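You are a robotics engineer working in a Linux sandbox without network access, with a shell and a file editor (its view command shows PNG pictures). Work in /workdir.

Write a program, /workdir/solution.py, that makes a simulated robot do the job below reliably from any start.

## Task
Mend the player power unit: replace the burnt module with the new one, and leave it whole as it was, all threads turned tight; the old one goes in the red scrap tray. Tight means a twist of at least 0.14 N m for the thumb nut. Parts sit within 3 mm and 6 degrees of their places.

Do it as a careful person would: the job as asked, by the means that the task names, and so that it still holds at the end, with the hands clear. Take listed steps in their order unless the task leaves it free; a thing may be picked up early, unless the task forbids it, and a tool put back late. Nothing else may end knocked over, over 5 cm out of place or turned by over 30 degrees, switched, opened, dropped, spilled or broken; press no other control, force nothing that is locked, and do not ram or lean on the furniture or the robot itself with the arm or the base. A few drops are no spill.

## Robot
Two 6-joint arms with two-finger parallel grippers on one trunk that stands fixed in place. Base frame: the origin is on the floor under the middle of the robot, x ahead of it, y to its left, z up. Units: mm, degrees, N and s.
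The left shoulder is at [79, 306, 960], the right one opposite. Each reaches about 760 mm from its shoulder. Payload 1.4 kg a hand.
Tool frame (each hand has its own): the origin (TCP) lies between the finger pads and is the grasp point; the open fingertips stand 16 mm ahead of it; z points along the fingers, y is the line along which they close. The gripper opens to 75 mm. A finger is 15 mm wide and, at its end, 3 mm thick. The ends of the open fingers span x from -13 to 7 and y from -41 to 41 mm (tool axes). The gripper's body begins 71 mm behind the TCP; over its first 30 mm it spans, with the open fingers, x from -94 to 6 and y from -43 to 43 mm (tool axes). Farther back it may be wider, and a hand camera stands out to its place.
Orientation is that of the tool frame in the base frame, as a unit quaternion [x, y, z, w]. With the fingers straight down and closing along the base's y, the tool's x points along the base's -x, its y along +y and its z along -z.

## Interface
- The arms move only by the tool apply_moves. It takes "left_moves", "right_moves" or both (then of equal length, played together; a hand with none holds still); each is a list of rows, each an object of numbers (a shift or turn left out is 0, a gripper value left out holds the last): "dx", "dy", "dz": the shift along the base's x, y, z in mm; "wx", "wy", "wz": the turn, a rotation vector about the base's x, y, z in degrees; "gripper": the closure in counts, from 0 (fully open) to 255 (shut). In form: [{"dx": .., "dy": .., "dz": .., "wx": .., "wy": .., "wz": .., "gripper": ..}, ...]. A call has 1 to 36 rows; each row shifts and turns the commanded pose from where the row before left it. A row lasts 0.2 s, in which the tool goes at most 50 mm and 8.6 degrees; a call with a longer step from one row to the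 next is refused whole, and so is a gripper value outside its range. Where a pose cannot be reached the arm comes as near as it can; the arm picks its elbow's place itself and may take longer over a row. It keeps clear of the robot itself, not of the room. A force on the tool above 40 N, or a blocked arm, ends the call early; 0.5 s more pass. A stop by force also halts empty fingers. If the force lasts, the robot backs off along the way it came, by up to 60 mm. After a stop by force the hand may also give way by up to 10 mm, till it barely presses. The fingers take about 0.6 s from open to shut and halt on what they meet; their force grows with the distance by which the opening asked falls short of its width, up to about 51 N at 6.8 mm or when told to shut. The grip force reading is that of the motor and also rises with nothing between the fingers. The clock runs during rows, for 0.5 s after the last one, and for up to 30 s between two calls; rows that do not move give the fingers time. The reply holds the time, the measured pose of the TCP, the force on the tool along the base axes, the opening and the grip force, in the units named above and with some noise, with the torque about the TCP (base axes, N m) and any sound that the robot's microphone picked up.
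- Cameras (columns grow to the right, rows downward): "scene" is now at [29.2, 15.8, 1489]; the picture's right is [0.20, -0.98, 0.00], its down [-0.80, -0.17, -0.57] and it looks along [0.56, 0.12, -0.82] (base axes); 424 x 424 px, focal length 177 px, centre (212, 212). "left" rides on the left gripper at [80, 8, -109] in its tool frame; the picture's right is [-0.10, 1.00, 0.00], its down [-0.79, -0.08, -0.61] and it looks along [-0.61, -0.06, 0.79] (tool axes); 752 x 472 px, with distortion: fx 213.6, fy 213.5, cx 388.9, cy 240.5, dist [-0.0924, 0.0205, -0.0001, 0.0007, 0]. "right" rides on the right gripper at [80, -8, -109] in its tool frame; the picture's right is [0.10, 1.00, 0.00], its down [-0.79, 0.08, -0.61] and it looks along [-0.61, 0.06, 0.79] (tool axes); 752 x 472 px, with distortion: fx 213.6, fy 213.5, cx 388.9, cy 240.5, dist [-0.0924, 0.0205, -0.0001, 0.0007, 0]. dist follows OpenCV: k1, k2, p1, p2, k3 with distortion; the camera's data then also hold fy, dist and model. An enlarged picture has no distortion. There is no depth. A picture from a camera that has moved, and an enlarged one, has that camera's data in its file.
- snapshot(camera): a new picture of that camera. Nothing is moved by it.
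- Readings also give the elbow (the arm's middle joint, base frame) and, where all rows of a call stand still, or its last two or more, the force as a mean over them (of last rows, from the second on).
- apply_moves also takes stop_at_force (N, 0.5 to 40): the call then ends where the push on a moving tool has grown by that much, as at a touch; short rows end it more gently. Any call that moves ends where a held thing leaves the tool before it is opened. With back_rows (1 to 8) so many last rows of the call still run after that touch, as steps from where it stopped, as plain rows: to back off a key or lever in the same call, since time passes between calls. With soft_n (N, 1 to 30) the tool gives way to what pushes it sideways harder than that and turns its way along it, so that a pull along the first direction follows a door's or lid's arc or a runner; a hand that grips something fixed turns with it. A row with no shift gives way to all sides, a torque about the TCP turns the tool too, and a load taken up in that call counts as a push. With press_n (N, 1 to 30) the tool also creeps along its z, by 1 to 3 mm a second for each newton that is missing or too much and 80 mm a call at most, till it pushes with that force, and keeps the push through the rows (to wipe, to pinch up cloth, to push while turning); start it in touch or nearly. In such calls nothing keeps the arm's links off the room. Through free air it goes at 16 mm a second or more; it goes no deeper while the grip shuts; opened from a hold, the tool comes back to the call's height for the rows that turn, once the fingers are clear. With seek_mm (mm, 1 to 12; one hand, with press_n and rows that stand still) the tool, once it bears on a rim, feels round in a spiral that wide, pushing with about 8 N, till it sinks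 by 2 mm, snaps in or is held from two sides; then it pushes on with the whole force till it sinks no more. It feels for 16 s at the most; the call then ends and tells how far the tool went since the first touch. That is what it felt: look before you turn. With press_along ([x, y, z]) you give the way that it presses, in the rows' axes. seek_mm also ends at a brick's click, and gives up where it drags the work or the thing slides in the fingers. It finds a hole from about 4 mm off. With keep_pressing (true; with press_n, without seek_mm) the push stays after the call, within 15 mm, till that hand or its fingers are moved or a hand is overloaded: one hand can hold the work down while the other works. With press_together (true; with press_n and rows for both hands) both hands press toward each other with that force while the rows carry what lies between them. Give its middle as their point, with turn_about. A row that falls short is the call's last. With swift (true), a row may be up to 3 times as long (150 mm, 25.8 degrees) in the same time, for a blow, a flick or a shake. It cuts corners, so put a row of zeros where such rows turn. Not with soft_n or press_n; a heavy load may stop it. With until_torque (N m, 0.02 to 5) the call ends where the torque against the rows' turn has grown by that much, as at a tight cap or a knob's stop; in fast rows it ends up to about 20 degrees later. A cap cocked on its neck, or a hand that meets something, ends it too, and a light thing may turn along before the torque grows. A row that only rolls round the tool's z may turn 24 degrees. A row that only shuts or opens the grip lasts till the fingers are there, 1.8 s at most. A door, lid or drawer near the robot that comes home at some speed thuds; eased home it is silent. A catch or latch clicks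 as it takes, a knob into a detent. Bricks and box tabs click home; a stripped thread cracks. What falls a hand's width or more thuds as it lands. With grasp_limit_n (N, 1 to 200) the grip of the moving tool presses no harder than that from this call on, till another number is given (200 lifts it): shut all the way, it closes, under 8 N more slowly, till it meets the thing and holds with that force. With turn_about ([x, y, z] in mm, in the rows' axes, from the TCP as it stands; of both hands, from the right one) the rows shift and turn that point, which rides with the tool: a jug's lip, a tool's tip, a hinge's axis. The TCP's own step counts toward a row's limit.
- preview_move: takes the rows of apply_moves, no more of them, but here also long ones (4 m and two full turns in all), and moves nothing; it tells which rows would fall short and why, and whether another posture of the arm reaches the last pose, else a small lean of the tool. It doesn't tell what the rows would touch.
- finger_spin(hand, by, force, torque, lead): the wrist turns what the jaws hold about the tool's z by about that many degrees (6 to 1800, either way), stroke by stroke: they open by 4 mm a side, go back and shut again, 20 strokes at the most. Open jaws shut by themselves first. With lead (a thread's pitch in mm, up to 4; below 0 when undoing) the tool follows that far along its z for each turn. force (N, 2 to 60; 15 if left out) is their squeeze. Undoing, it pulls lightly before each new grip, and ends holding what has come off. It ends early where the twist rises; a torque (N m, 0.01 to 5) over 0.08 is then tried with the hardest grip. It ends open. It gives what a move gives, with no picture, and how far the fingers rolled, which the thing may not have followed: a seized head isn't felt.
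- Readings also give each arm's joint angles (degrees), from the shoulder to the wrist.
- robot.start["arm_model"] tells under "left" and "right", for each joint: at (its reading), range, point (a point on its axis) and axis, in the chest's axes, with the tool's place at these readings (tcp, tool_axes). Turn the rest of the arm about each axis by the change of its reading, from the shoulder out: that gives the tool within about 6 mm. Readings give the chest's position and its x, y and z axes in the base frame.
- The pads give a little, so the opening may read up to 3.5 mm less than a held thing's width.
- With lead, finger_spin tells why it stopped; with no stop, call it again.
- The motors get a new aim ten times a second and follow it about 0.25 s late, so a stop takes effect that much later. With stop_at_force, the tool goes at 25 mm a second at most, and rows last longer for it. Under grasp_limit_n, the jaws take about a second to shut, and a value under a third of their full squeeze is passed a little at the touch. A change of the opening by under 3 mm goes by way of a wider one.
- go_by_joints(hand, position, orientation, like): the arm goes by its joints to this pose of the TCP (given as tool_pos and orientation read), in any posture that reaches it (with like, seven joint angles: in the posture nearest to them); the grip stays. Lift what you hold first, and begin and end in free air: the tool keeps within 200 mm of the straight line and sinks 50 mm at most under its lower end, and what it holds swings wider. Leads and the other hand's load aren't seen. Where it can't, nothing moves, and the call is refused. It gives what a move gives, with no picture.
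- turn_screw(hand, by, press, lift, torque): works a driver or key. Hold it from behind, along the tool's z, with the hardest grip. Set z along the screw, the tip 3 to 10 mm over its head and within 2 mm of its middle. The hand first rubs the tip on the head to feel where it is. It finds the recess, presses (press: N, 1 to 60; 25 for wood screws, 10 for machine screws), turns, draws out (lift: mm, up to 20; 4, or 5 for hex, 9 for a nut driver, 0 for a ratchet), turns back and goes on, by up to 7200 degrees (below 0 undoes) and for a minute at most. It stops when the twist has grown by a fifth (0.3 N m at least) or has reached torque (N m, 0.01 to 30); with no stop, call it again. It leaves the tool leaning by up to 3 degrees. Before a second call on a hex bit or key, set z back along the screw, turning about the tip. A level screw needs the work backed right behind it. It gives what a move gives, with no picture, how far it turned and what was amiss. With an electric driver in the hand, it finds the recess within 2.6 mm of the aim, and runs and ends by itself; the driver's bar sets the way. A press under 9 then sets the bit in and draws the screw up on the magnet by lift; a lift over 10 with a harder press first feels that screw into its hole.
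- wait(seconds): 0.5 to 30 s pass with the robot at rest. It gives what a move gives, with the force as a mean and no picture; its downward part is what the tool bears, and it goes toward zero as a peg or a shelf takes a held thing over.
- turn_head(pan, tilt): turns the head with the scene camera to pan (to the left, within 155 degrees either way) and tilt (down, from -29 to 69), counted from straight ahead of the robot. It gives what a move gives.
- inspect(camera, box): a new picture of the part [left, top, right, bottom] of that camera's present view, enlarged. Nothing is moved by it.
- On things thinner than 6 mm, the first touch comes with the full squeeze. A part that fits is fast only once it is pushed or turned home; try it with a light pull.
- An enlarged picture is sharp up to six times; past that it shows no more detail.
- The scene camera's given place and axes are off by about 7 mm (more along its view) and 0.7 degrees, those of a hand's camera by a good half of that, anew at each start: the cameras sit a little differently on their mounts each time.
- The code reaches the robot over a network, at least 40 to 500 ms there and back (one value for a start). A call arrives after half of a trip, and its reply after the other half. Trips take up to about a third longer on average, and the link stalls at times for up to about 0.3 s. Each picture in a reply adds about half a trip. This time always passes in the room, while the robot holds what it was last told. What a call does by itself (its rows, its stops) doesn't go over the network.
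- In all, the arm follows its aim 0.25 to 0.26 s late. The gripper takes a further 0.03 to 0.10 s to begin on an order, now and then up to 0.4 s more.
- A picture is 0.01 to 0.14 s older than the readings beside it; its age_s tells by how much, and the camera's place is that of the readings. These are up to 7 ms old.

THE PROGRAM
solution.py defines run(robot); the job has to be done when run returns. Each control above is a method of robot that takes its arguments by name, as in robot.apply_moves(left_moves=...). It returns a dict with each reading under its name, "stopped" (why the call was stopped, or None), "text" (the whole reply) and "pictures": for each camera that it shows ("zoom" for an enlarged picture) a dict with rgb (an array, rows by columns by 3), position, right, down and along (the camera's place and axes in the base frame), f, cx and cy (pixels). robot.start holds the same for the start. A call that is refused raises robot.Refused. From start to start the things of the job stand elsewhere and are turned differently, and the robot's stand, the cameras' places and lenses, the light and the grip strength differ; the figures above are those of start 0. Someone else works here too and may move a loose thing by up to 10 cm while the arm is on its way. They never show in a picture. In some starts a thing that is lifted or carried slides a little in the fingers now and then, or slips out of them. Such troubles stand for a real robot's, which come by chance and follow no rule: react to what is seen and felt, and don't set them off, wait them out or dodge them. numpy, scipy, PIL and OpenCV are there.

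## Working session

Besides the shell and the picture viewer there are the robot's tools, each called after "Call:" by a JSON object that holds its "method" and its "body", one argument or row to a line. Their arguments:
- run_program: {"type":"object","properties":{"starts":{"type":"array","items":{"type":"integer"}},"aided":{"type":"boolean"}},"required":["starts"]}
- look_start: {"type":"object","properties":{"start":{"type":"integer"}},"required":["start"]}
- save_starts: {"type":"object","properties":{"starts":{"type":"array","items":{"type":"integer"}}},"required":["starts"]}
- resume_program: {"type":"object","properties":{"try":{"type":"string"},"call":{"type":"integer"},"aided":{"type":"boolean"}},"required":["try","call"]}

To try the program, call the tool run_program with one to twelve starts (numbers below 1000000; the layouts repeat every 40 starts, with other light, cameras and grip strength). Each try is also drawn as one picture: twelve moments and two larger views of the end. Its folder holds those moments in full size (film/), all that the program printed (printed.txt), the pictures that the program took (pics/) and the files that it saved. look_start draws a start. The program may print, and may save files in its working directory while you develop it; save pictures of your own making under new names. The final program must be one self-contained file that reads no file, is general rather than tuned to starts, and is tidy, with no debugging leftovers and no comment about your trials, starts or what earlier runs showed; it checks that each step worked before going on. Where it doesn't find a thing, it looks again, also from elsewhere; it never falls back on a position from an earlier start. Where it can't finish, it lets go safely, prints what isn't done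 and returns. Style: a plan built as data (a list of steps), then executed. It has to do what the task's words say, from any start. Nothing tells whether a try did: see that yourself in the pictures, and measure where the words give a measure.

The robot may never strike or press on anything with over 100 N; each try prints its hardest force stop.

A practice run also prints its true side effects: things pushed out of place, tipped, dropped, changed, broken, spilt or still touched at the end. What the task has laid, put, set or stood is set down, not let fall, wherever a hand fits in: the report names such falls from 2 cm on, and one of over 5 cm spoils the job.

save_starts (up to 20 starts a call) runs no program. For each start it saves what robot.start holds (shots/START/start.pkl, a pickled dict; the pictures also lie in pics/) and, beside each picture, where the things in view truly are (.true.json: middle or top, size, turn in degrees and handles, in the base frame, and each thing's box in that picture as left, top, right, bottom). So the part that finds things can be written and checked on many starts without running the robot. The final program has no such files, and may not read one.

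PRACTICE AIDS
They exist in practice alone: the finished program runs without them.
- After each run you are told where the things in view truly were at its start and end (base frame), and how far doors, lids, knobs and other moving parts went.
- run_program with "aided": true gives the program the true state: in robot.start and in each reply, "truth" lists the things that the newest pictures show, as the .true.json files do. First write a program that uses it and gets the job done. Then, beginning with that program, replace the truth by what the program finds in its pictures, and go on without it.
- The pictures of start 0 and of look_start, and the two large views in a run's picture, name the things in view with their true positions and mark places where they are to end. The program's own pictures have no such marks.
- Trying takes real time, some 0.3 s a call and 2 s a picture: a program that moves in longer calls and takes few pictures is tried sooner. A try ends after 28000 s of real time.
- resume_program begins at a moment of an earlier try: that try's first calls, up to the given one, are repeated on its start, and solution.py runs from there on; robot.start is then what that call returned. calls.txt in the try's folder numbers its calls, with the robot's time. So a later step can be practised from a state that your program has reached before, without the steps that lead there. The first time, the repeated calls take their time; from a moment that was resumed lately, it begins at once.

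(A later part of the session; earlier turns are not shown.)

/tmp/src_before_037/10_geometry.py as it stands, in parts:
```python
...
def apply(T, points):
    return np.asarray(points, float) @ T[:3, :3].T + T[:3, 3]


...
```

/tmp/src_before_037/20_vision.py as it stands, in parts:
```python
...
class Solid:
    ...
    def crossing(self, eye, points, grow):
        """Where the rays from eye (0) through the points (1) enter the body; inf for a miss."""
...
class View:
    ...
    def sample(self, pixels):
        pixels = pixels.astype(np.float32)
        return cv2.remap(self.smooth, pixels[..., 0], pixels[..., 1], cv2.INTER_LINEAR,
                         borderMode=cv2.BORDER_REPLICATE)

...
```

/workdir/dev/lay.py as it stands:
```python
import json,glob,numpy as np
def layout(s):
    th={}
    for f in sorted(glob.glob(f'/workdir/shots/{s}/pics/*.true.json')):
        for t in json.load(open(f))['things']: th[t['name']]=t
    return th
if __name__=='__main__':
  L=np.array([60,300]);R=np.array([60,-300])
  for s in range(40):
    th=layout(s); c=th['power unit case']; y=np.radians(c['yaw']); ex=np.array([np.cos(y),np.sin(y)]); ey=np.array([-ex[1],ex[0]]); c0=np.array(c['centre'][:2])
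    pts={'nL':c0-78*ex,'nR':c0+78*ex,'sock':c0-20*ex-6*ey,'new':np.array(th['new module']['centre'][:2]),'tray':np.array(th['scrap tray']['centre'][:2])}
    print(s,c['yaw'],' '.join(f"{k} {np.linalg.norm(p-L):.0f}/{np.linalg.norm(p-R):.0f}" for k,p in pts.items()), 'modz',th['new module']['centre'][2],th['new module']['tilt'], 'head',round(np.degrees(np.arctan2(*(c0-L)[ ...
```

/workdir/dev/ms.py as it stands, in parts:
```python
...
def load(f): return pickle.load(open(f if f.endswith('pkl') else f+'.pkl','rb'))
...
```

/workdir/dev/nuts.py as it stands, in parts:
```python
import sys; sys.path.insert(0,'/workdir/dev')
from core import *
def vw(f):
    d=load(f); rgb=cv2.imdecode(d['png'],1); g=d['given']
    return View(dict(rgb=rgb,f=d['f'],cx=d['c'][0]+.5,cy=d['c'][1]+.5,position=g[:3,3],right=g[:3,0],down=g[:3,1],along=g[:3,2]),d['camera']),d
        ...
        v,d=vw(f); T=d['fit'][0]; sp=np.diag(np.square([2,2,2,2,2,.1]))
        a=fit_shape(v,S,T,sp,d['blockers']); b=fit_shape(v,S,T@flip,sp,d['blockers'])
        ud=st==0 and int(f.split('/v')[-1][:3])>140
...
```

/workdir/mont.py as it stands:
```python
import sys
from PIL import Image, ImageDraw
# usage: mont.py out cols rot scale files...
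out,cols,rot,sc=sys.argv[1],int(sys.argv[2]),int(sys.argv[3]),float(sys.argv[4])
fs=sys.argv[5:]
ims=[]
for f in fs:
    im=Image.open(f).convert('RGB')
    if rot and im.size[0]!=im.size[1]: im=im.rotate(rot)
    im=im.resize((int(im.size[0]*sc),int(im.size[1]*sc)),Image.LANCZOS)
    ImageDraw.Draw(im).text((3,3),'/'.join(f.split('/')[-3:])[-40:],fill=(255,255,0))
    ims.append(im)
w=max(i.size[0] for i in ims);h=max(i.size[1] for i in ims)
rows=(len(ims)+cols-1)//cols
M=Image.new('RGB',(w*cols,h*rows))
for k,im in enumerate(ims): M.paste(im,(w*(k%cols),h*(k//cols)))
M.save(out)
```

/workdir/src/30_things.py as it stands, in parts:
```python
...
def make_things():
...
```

```bash
cd /workdir; cat > dev/col.py <<'E'
import sys; sys.path.insert(0,'/workdir/dev')
from nuts import *
import collections
T=make_things(); names={k.replace(' ',''):v for k,v in T.items()}
acc=collections.defaultdict(list)
for f in sorted(glob.glob('/workdir/runs/03[27]_start*/v*.pkl')):
    nm=f.split('_')[-1][:-4]
    if 'find' in f or nm not in names or nm in('case','cover','tray','pad'): continue
    d=load(f)
    if d['fit'][1]<0.9 or d['fit'][2]<50: continue
    key=(nm.replace('left','').replace('right',''),f.split('/')[-2],d['camera'])
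    if len(acc[key])>=4: continue
    v,d=vw(f); P=d['fit'][0]; th=names[nm]
    g=np.stack(np.meshgrid(np.arange(0,752,3),np.arange(0,472,3)),-1).reshape(-1,2).astype(float)
    rays=np.c_[(g-v.centre)/v.focal,np.ones(len(g))]*100
    hit=np.min([s.crossing(inv(P)[:3,3],apply(inv(P),rays),-1) for s in th.shape.solids],0)
    blk=np.min([s.crossing(inv(B)[:3,3],apply(inv(B),rays),1) for s,B in d['blockers']],0)
    m=np.isfinite(hit)&(hit<blk)
    c=v.sample(g[m][None])[0]
    acc[key].append((c,np.median(v.smooth.reshape(-1,3),0)))
for k in sorted(acc):
    c=np.concatenate([a for a,b in acc[k]]); L=np.log(c)
    p=lambda x:np.percentile(x,[10,50,90]).round(2)
    print('%-12s %-14s %s'%(k[0],k[1],k[2][0]),'R/B',p(L[:,0]-L[:,2]),'R/G',p(L[:,0]-L[:,1]),'lum',np.percentile(c.mean(1)-20,[10,50,90]).round(0),'med',(acc[k][0][1]-20).round(0))
E
python3 dev/col.py
```

```text
burntmodule  032_start0     l R/B [0.03 0.16 0.37] R/G [0.01 0.08 0.18] lum [ 28.  54. 220.] med [59. 56. 44.]
burntmodule  032_start2     l R/B [0.07 0.19 0.39] R/G [0.   0.08 0.18] lum [ 35.  57. 226.] med [69. 67. 50.]
burntmodule  032_start2     r R/B [0.08 0.26 0.53] R/G [0.   0.12 0.26] lum [ 39.  61. 245.] med [65. 62. 55.]
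burntmodule  032_start3     l R/B [0.09 0.23 0.41] R/G [0.02 0.11 0.25] lum [ 20.  48. 140.] med [77. 71. 55.]
burntmodule  032_start7     l R/B [0.02 0.14 0.37] R/G [-0.    0.07  0.18] lum [ 36.  61. 234.] med [61. 59. 49.]
burntmodule  032_start7     r R/B [0.   0.12 0.42] R/G [-0.01  0.06  0.19] lum [ 35.  63. 245.] med [51. 52. 49.]
burntmodule  037_start1     l R/B [0.1  0.23 0.39] R/G [0.01 0.11 0.2 ] lum [ 30.  48. 191.] med [59. 56. 48.]
burntmodule  037_start1002  l R/B [0.05 0.2  0.38] R/G [0.01 0.1  0.19] lum [ 34.  59. 227.] med [62. 59. 45.]
burntmodule  037_start25    l R/B [0.03 0.22 0.38] R/G [0.   0.08 0.16] lum [ 36.  62. 248.] med [62. 60. 42.]
burntmodule  037_start25    r R/B [0.06 0.23 0.46] R/G [0.02 0.1  0.21] lum [ 32.  52. 237.] med [53. 51. 44.]
clamp        032_start0     l R/B [0.02 0.06 0.09] R/G [-0.01  0.    0.01] lum [128. 219. 234.] med [87. 78. 63.]
clamp        032_start2     l R/B [0.   0.09 0.12] R/G [-0.01 -0.    0.  ] lum [156. 230. 255.] med [56. 56. 50.]
clamp        032_start3     l R/B [0.09 0.14 0.18] R/G [0.01 0.03 0.06] lum [ 98. 185. 246.] med [75. 72. 66.]
clamp        032_start7     l R/B [0.02 0.04 0.06] R/G [-0.01 -0.    0.01] lum [166. 228. 252.] med [50. 50. 47.]
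clamp        037_start1     l R/B [0.   0.12 0.15] R/G [0.   0.02 0.03] lum [139. 226. 255.] med [81. 81. 74.]
clamp        037_start1000  l R/B [-0.    0.06  0.09] R/G [-0.03 -0.01  0.  ] lum [135. 227. 255.] med [64. 66. 63.]
clamp        037_start1002  l R/B [0.06 0.11 0.13] R/G [0.   0.01 0.03] lum [128. 228. 248.] med [73. 70. 56.]
clamp        037_start25    l R/B [0.   0.13 0.17] R/G [-0.    0.    0.03] lum [124. 224. 255.] med [73. 72. 55.]
heatsink     032_start0     l R/B [-0.02  0.    0.02] R/G [-0.03 -0.01  0.01] lum [ 52.  88. 193.] med [69. 65. 50.]
heatsink     032_start2     l R/B [0.01 0.05 0.07] R/G [-0.03 -0.01  0.02] lum [ 54. 100. 220.] med [63. 62. 46.]
heatsink     032_start3     l R/B [0.03 0.05 0.07] R/G [-0.    0.02  0.05] lum [ 38.  76. 217.] med [72. 70. 64.]
heatsink     032_start7     l R/B [-0.05 -0.03 -0.01] R/G [-0.04 -0.02 -0.01] lum [ 55.  92. 189.] med [68. 65. 51.]
heatsink     037_start1     l R/B [0.02 0.06 0.08] R/G [-0.01  0.01  0.04] lum [ 47.  96. 189.] med [63. 60. 51.]
heatsink     037_start1002  l R/B [0.   0.04 0.07] R/G [-0.02 -0.01  0.  ] lum [ 47.  98. 210.] med [62. 59. 46.]
heatsink     037_start25    l R/B [0.03 0.06 0.07] R/G [-0.03 -0.02 -0.01] lum [ 59. 103. 204.] med [72. 70. 51.]
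newmodule    032_start0     l R/B [-0.83 -0.54  0.04] R/G [-0.45 -0.25  0.  ] lum [ 52.  84. 221.] med [54. 53. 49.]
newmodule    032_start0     r R/B [-0.81 -0.55  0.  ] R/G [-0.43 -0.25 -0.02] lum [ 43.  96. 206.] med [51. 52. 51.]
newmodule    032_start2     l R/B [-0.88 -0.14  0.  ] R/G [-0.49 -0.05  0.  ] lum [ 56. 185. 249.] med [81. 80. 73.]
newmodule    032_start2     r R/B [-0.79 -0.69 -0.  ] R/G [-0.42 -0.34 -0.  ] lum [110. 142. 254.] med [72. 70. 64.]
newmodule    032_start3     l R/B [-0.93 -0.76 -0.02] R/G [-0.5  -0.39 -0.01] lum [ 76.  99. 216.] med [54. 52. 48.]
newmodule    032_start7     l R/B [-1.03 -0.9  -0.09] R/G [-0.55 -0.46 -0.04] lum [ 81. 111. 209.] med [50. 51. 49.]
newmodule    037_start1     l R/B [-0.67 -0.59  0.05] R/G [-0.34 -0.28  0.  ] lum [ 43.  58. 116.] med [60. 48. 43.]
nut          032_start0     l R/B [0.76 0.98 1.02] R/G [0.17 0.19 0.21] lum [25. 36. 48.] med [80. 81. 77.]
nut          032_start2     l R/B [0.79 1.06 1.1 ] R/G [0.17 0.22 0.24] lum [ 24.  72. 123.] med [107. 109.  92.]
nut          032_start3     l R/B [0.85 1.03 1.07] R/G [0.19 0.21 0.23] lum [28. 39. 52.] med [98. 97. 88.]
nut          032_start7     l R/B [0.75 0.94 0.99] R/G [0.16 0.18 0.2 ] lum [25. 35. 51.] med [85. 87. 85.]
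nut          037_start1     l R/B [0.85 1.01 1.05] R/G [0.19 0.21 0.23] lum [28. 35. 53.] med [95. 93. 86.]
nut          037_start1000  l R/B [0.84 1.   1.03] R/G [0.15 0.17 0.18] lum [32. 46. 62.] med [104. 108.  99.]
nut          037_start1002  l R/B [0.82 1.01 1.06] R/G [0.19 0.22 0.26] lum [25. 41. 83.] med [88. 85. 78.]
nut          037_start25    l R/B [0.91 1.1  1.13] R/G [0.18 0.22 0.23] lum [ 37.  68. 101.] med [141. 133. 118.]
```

```bash
cd /workdir/runs/037_start1002; python3 ../../mont.py /workdir/v.png 3 0 0.72 v112_*.jpg v113_*.jpg v120_*.jpg v121_*.jpg v117_*.jpg v115_*.jpg v129_*.jpg v130_*.jpg v124_*.jpg
```

```text
(no output)
```

View /workdir/v.png

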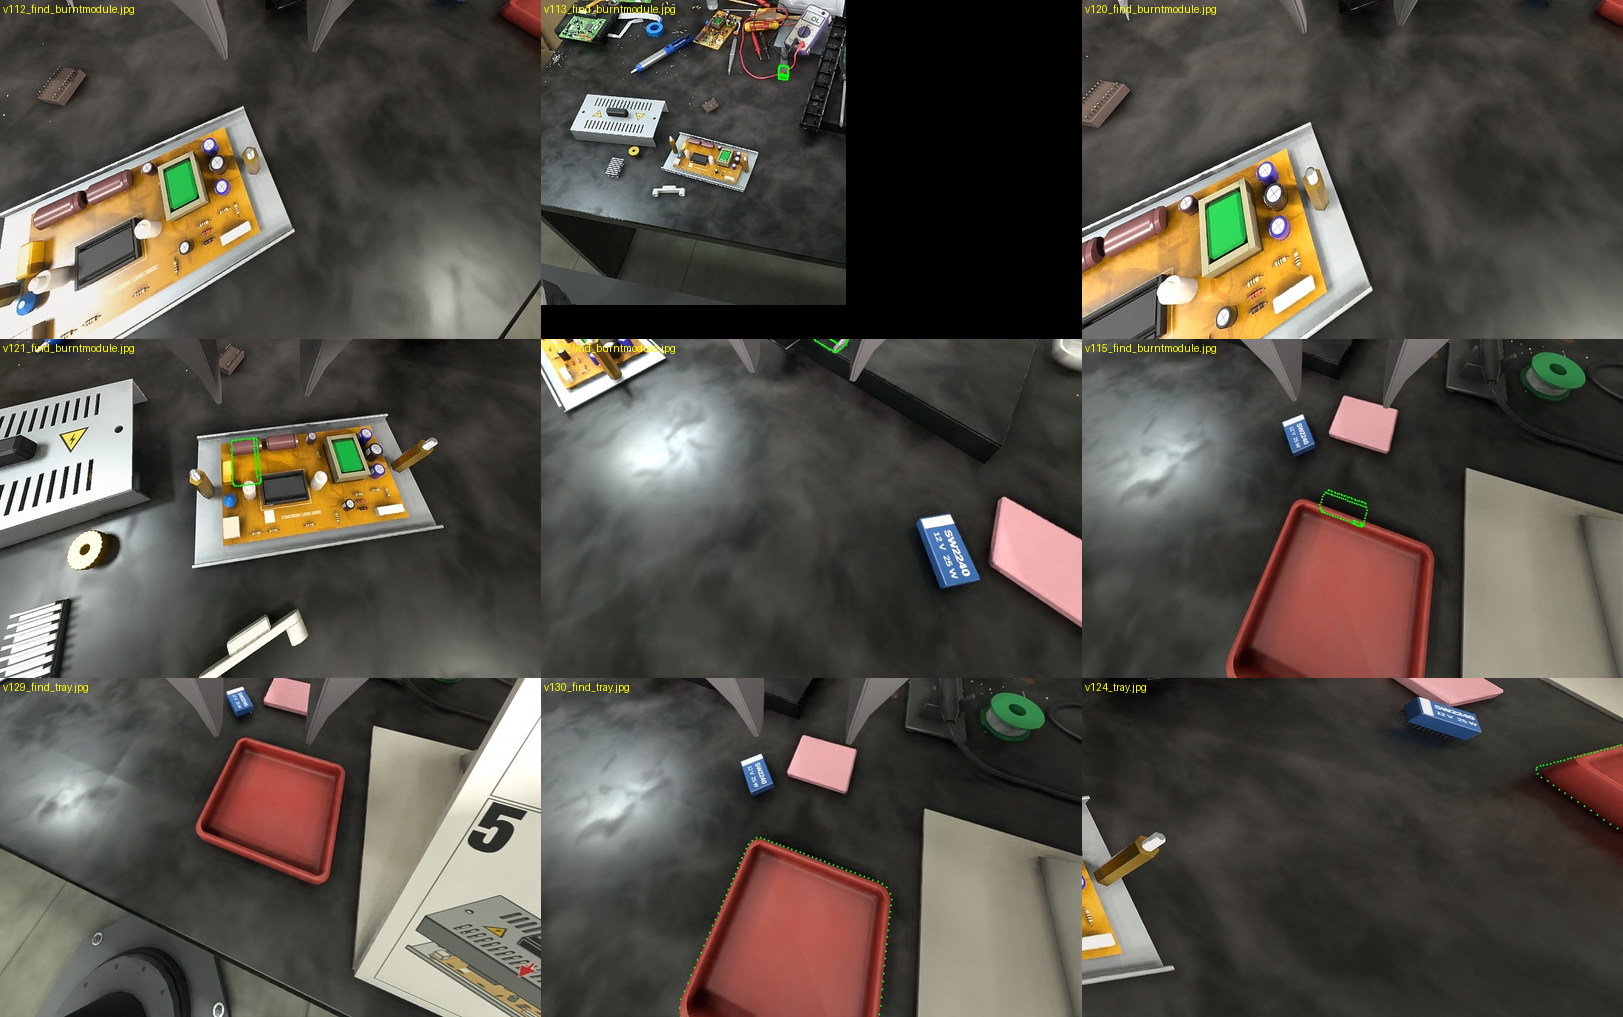

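```bash
cd /workdir; rm -rf /tmp/src_037; cp -r src /tmp/src_037; cat dev/ed.py; ls shots | tr '\n' ' '; ls shots/0 shots/0/pics; ls runs/*/v*find*.pkl | wc -l; for d in runs/*; do n=$(ls $d/v*find*.pkl 2>/dev/null | wc -l); [ $n -gt 0 ] && echo -n "$d:$n "; done; python3 - <<'E'
import pickle
d=pickle.load(open('/workdir/runs/037_start1002/v112_find_burntmodule.pkl','rb'))
for t in d['truth']: print({k:v for k,v in t.items() if k!='box'})
E
cat dev/plan40.py
```

```text
def sub(p,a,b,n=1):
    p='/workdir/src/'+p; s=open(p).read(); assert s.count(a)>=1,(p,a); assert n!=1 or s.count(a)==1,(p,a,s.count(a)); open(p,'w').write(s.replace(a,b))
def between(p,a,b,new):
    p='/workdir/src/'+p; s=open(p).read(); i=s.index(a); j=s.index(b,i+1) if b else len(s); open(p,'w').write(s[:i]+new+s[j:])
0 1 10 11 12 13 14 15 16 17 18 19 2 20 21 22 23 24 25 26 27 28 29 3 30 31 32 33 34 35 36 37 38 39 4 5 6 7 8 9 shots/0:
pics
start.pkl

shots/0/pics:
000_left.json
000_left.png
000_left.true.json
000_right.json
000_right.png
000_right.true.json
000_scene.json
000_scene.png
000_scene.true.json
444
runs/024_start0:4 runs/024_start31:4 runs/024_start34:4 runs/024_start9:4 runs/027_start0:10 runs/027_start25:4 runs/027_start34:4 runs/027_start4:4 runs/029_start0:4 runs/030_start0:2 runs/032_start0:10 runs/032_start2:51 runs/032_start3:32 runs/032_start7:32 runs/034_start0:4 runs/034_start3:4 runs/035_start0:4 runs/035_start3:4 runs/036_start0:4 runs/036_start3:4 runs/037_start1:27 runs/037_start1000:69 runs/037_start1002:97 runs/037_start25:58 {'name': 'power unit case', 'centre': [445.0, 224.0, 780.0], 'size': [176.0, 92.0, 61.0], 'yaw': -96.0, 'tilt': 0, 'foot_top_z': [750.0, 811.0]}
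{'name': 'heat sink', 'centre': [393.0, 409.0, 756.0], 'size': [37.0, 25.0, 13.0], 'yaw': 2.0, 'tilt': 0, 'foot_top_z': [750.0, 763.0]}
{'name': 'vented cover', 'centre': [501.0, 440.0, 777.0], 'size': [176.0, 98.0, 54.0], 'yaw': -85.0, 'tilt': 0, 'foot_top_z': [750.0, 804.0]}
{'name': 'new module', 'centre': [483.0, -153.0, 757.0], 'size': [32.0, 20.0, 14.0], 'yaw': -136.0, 'tilt': 0, 'foot_top_z': [750.0, 764.0]}
{'name': 'heat sink clamp', 'centre': [364.0, 285.0, 755.0], 'size': [63.0, 11.0, 18.0], 'yaw': -78.0, 'tilt': 90, 'foot_top_z': [750.0, 761.0]}
{'name': 'thumb nut', 'centre': [435.0, 385.0, 757.0], 'size': [22.0, 21.0, 14.0], 'yaw': -114.0, 'tilt': 0, 'foot_top_z': [750.0, 764.0]}
{'name': 'thumb nut', 'centre': [486.0, 381.0, 757.0], 'size': [22.0, 21.0, 14.0], 'yaw': -111.0, 'tilt': 0, 'foot_top_z': [750.0, 764.0]}
{'name': 'burnt module', 'centre': [587.0, 266.0, 757.0], 'size': [32.0, 20.0, 14.0], 'yaw': 139.0, 'tilt': 180, 'foot_top_z': [750.0, 764.0]}
{'name': 'red scrap tray', 'top': [390.0, -225.0, 754.0], 'size': [88.0, 78.0], 'yaw': -90.0}
{'name': 'player front panel', 'centre': [722.0, 22.0, 789.0], 'size': [355.0, 40.0, 18.0], 'yaw': -5.0, 'tilt': 0, 'foot_top_z': [780.0, 798.0]}
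{'name': 'power unit leaflet', 'centre': [406.0, -509.0, 883.0], 'size': [420.0, 193.0, 265.0], 'yaw': -90.0, 'tilt': 0, 'foot_top_z': [750.0, 1015.0]}
{'name': 'large cross screwdriver', 'centre': [674.0, -24.0, 795.0], 'size': [240.0, 34.0, 29.0], 'yaw': -178.0, 'tilt': 0, 'foot_top_z': [780.0, 809.0]}
{'name': 'steel rule', 'centre': [761.0, 128.0, 751.0], 'size': [100.0, 18.0, 1.0], 'yaw': -172.0, 'tilt': 1, 'foot_top_z': [750.0, 752.0]}
{'name': 'scrap tray', 'centre': [390.0, -225.0, 760.0], 'size': [100.0, 90.0, 20.0], 'yaw': -90.0, 'tilt': 0, 'foot_top_z': [750.0, 770.0]}
{'name': 'player top cover', 'centre': [737.0, -70.0, 765.0], 'size': [220.0, 340.0, 30.0], 'yaw': -95.0, 'tilt': 0, 'foot_top_z': [750.0, 780.0]}
{'name': 'parts pad', 'centre': [515.0, -205.0, 754.0], 'size': [56.0, 44.0, 9.0], 'yaw': -90.0, 'tilt': 0, 'foot_top_z': [750.0, 759.0]}
"""offline check of the planner on the true layouts"""
from core import *
from lay import layout
import sys
class Fake:
    Refused=Exception
    def __init__(s,st): s.start=st
def setup(s):
    st=load(f'/workdir/shots/{s}/start.pkl'); job=Job(Fake(st)); b=job.bench; tr=layout(s); c=tr['power unit case']
    job.world.state[World.UNIT]=*c['centre'][:2],c['yaw']; b.unit_found=True
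    p=np.array(tr['parts pad']['centre'][:2] if 'parts pad' in tr else (665,-55)); p0=np.array([round((p[0]-15)/50)*50+15,round((p[1]+5)/50)*50-5])
    b.edge=p0[0]-225; b.leaflet=flat(p0[0]-183,p0[1]-108,0)
    for n,k in (('tray','scrap tray'),('pad','parts pad'),('new module','new module')):
        if k in tr:
            t=tr[k]; th=job.things[n]; R=rot(z=t['yaw'])@rot(x=t['tilt'] if t['tilt']>45 else 0,y=t['tilt'] if t['tilt']<45 else 0); b.put(th,'bench',pose(np.array(t['centre'])-R@th.middle,R))
    for a in (job.left,job.right): place(a,REST[a.name])
    return job
def place(a,T):
    r=a.link.readings=dict(a.link.readings); r[a.name+'_tool_pos']=T[:3,3]; r[a.name+'_orientation']=Rotation.from_matrix(T[:3,:3]).as_quat()
def setunit(job,T): job.world.state[World.UNIT]=*T[:2,3],yaw_of(T)
if __name__=='__main__':
  for s in map(int,sys.argv[1:] or range(40)):
    job=setup(s); P=job.planner; L=job.left; t0=time.time(); U0=job.world.unit(); out=[]
    try:
        way=P.working_place(); U=way[-1]; setunit(job,U); out.append('%s -> %s %.0f'%(U0[:2,3].round(0),U[:2,3].round(0),yaw_of(U))); x,y=U[:2,3]
        near = {"cover": (x + 20, y + 330), "clamp": (x + 70, y + 160), "heat sink": (x + 70, y + 210)}
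        for n in NUTS+('cover','clamp','heat sink'):
            t=job.things[n]; t.on='left'; t.place=inv(t.grip_pose(lean=25 if n in('clamp','heat sink') else None)); t.width=t.grip.width
            tool=P.parking(L,t,L,near.get(n,(x-10,y+160)))
            if tool is None: out.append('NONE'); t.on=None; continue
            job.bench.put(t,'bench',tool@t.place)
        t=job.things['burnt module']; t.on='left'; t.place=inv(t.grip_pose(lean=25)); t.width=20; tool=P.tray_spot(L,t); out=[]
        out.append('tray '+('NONE' if tool is None else '%.0f'%lean_of(tool))); t.on=None
        m=job.things['new module']; m.seen_by='left'
        job.stand_back=lambda a:place(a,REST[a.name])
        def pick(th,g):
            T=job.bench.pose(th)@g.grip; out.append('| %s pick w%d l%.0f'%(g.arm.name[0],g.width,lean_of(T))); P.route(g.arm,shifted(T,dz=32),g.width+14); place(g.arm,shifted(T,dz=16)); th.on,th.place,th.width=g.arm.name,g.held,g.width
        def lay(a,th,tool):
            if tool is None: raise Setback('no spot')
            P.route(a,shifted(tool,dz=18),th.width); T=tool@th.place; R=min(RESTS,key=lambda R:-(R[2]@T[2,:3])); ax=np.abs(T[2,:3]).argmax(); v=T[:3,ax]*np.sign(T[2,ax]); c=np.cross(v,UP)
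            T=turned(T,rot(*(np.degrees(np.arcsin(norm(c)))*c/(norm(c)+1e-9))),apply(T,th.middle)); T=shifted(T,dz=750-lowest(th,T))
            job.bench.put(th,'bench',T); place(a,shifted(tool,dz=36)); out.append('put %s l%.0f'%(T[:2,3].round(0).astype(int),lean_of(tool)))
        job.pick,job.lay_down=pick,lay; job.fetch(m,L)
    except Setback as e: out.append(str(e))
    print(s,int(job.bench.edge),*out,'%.1fs'%(time.time()-t0))
```

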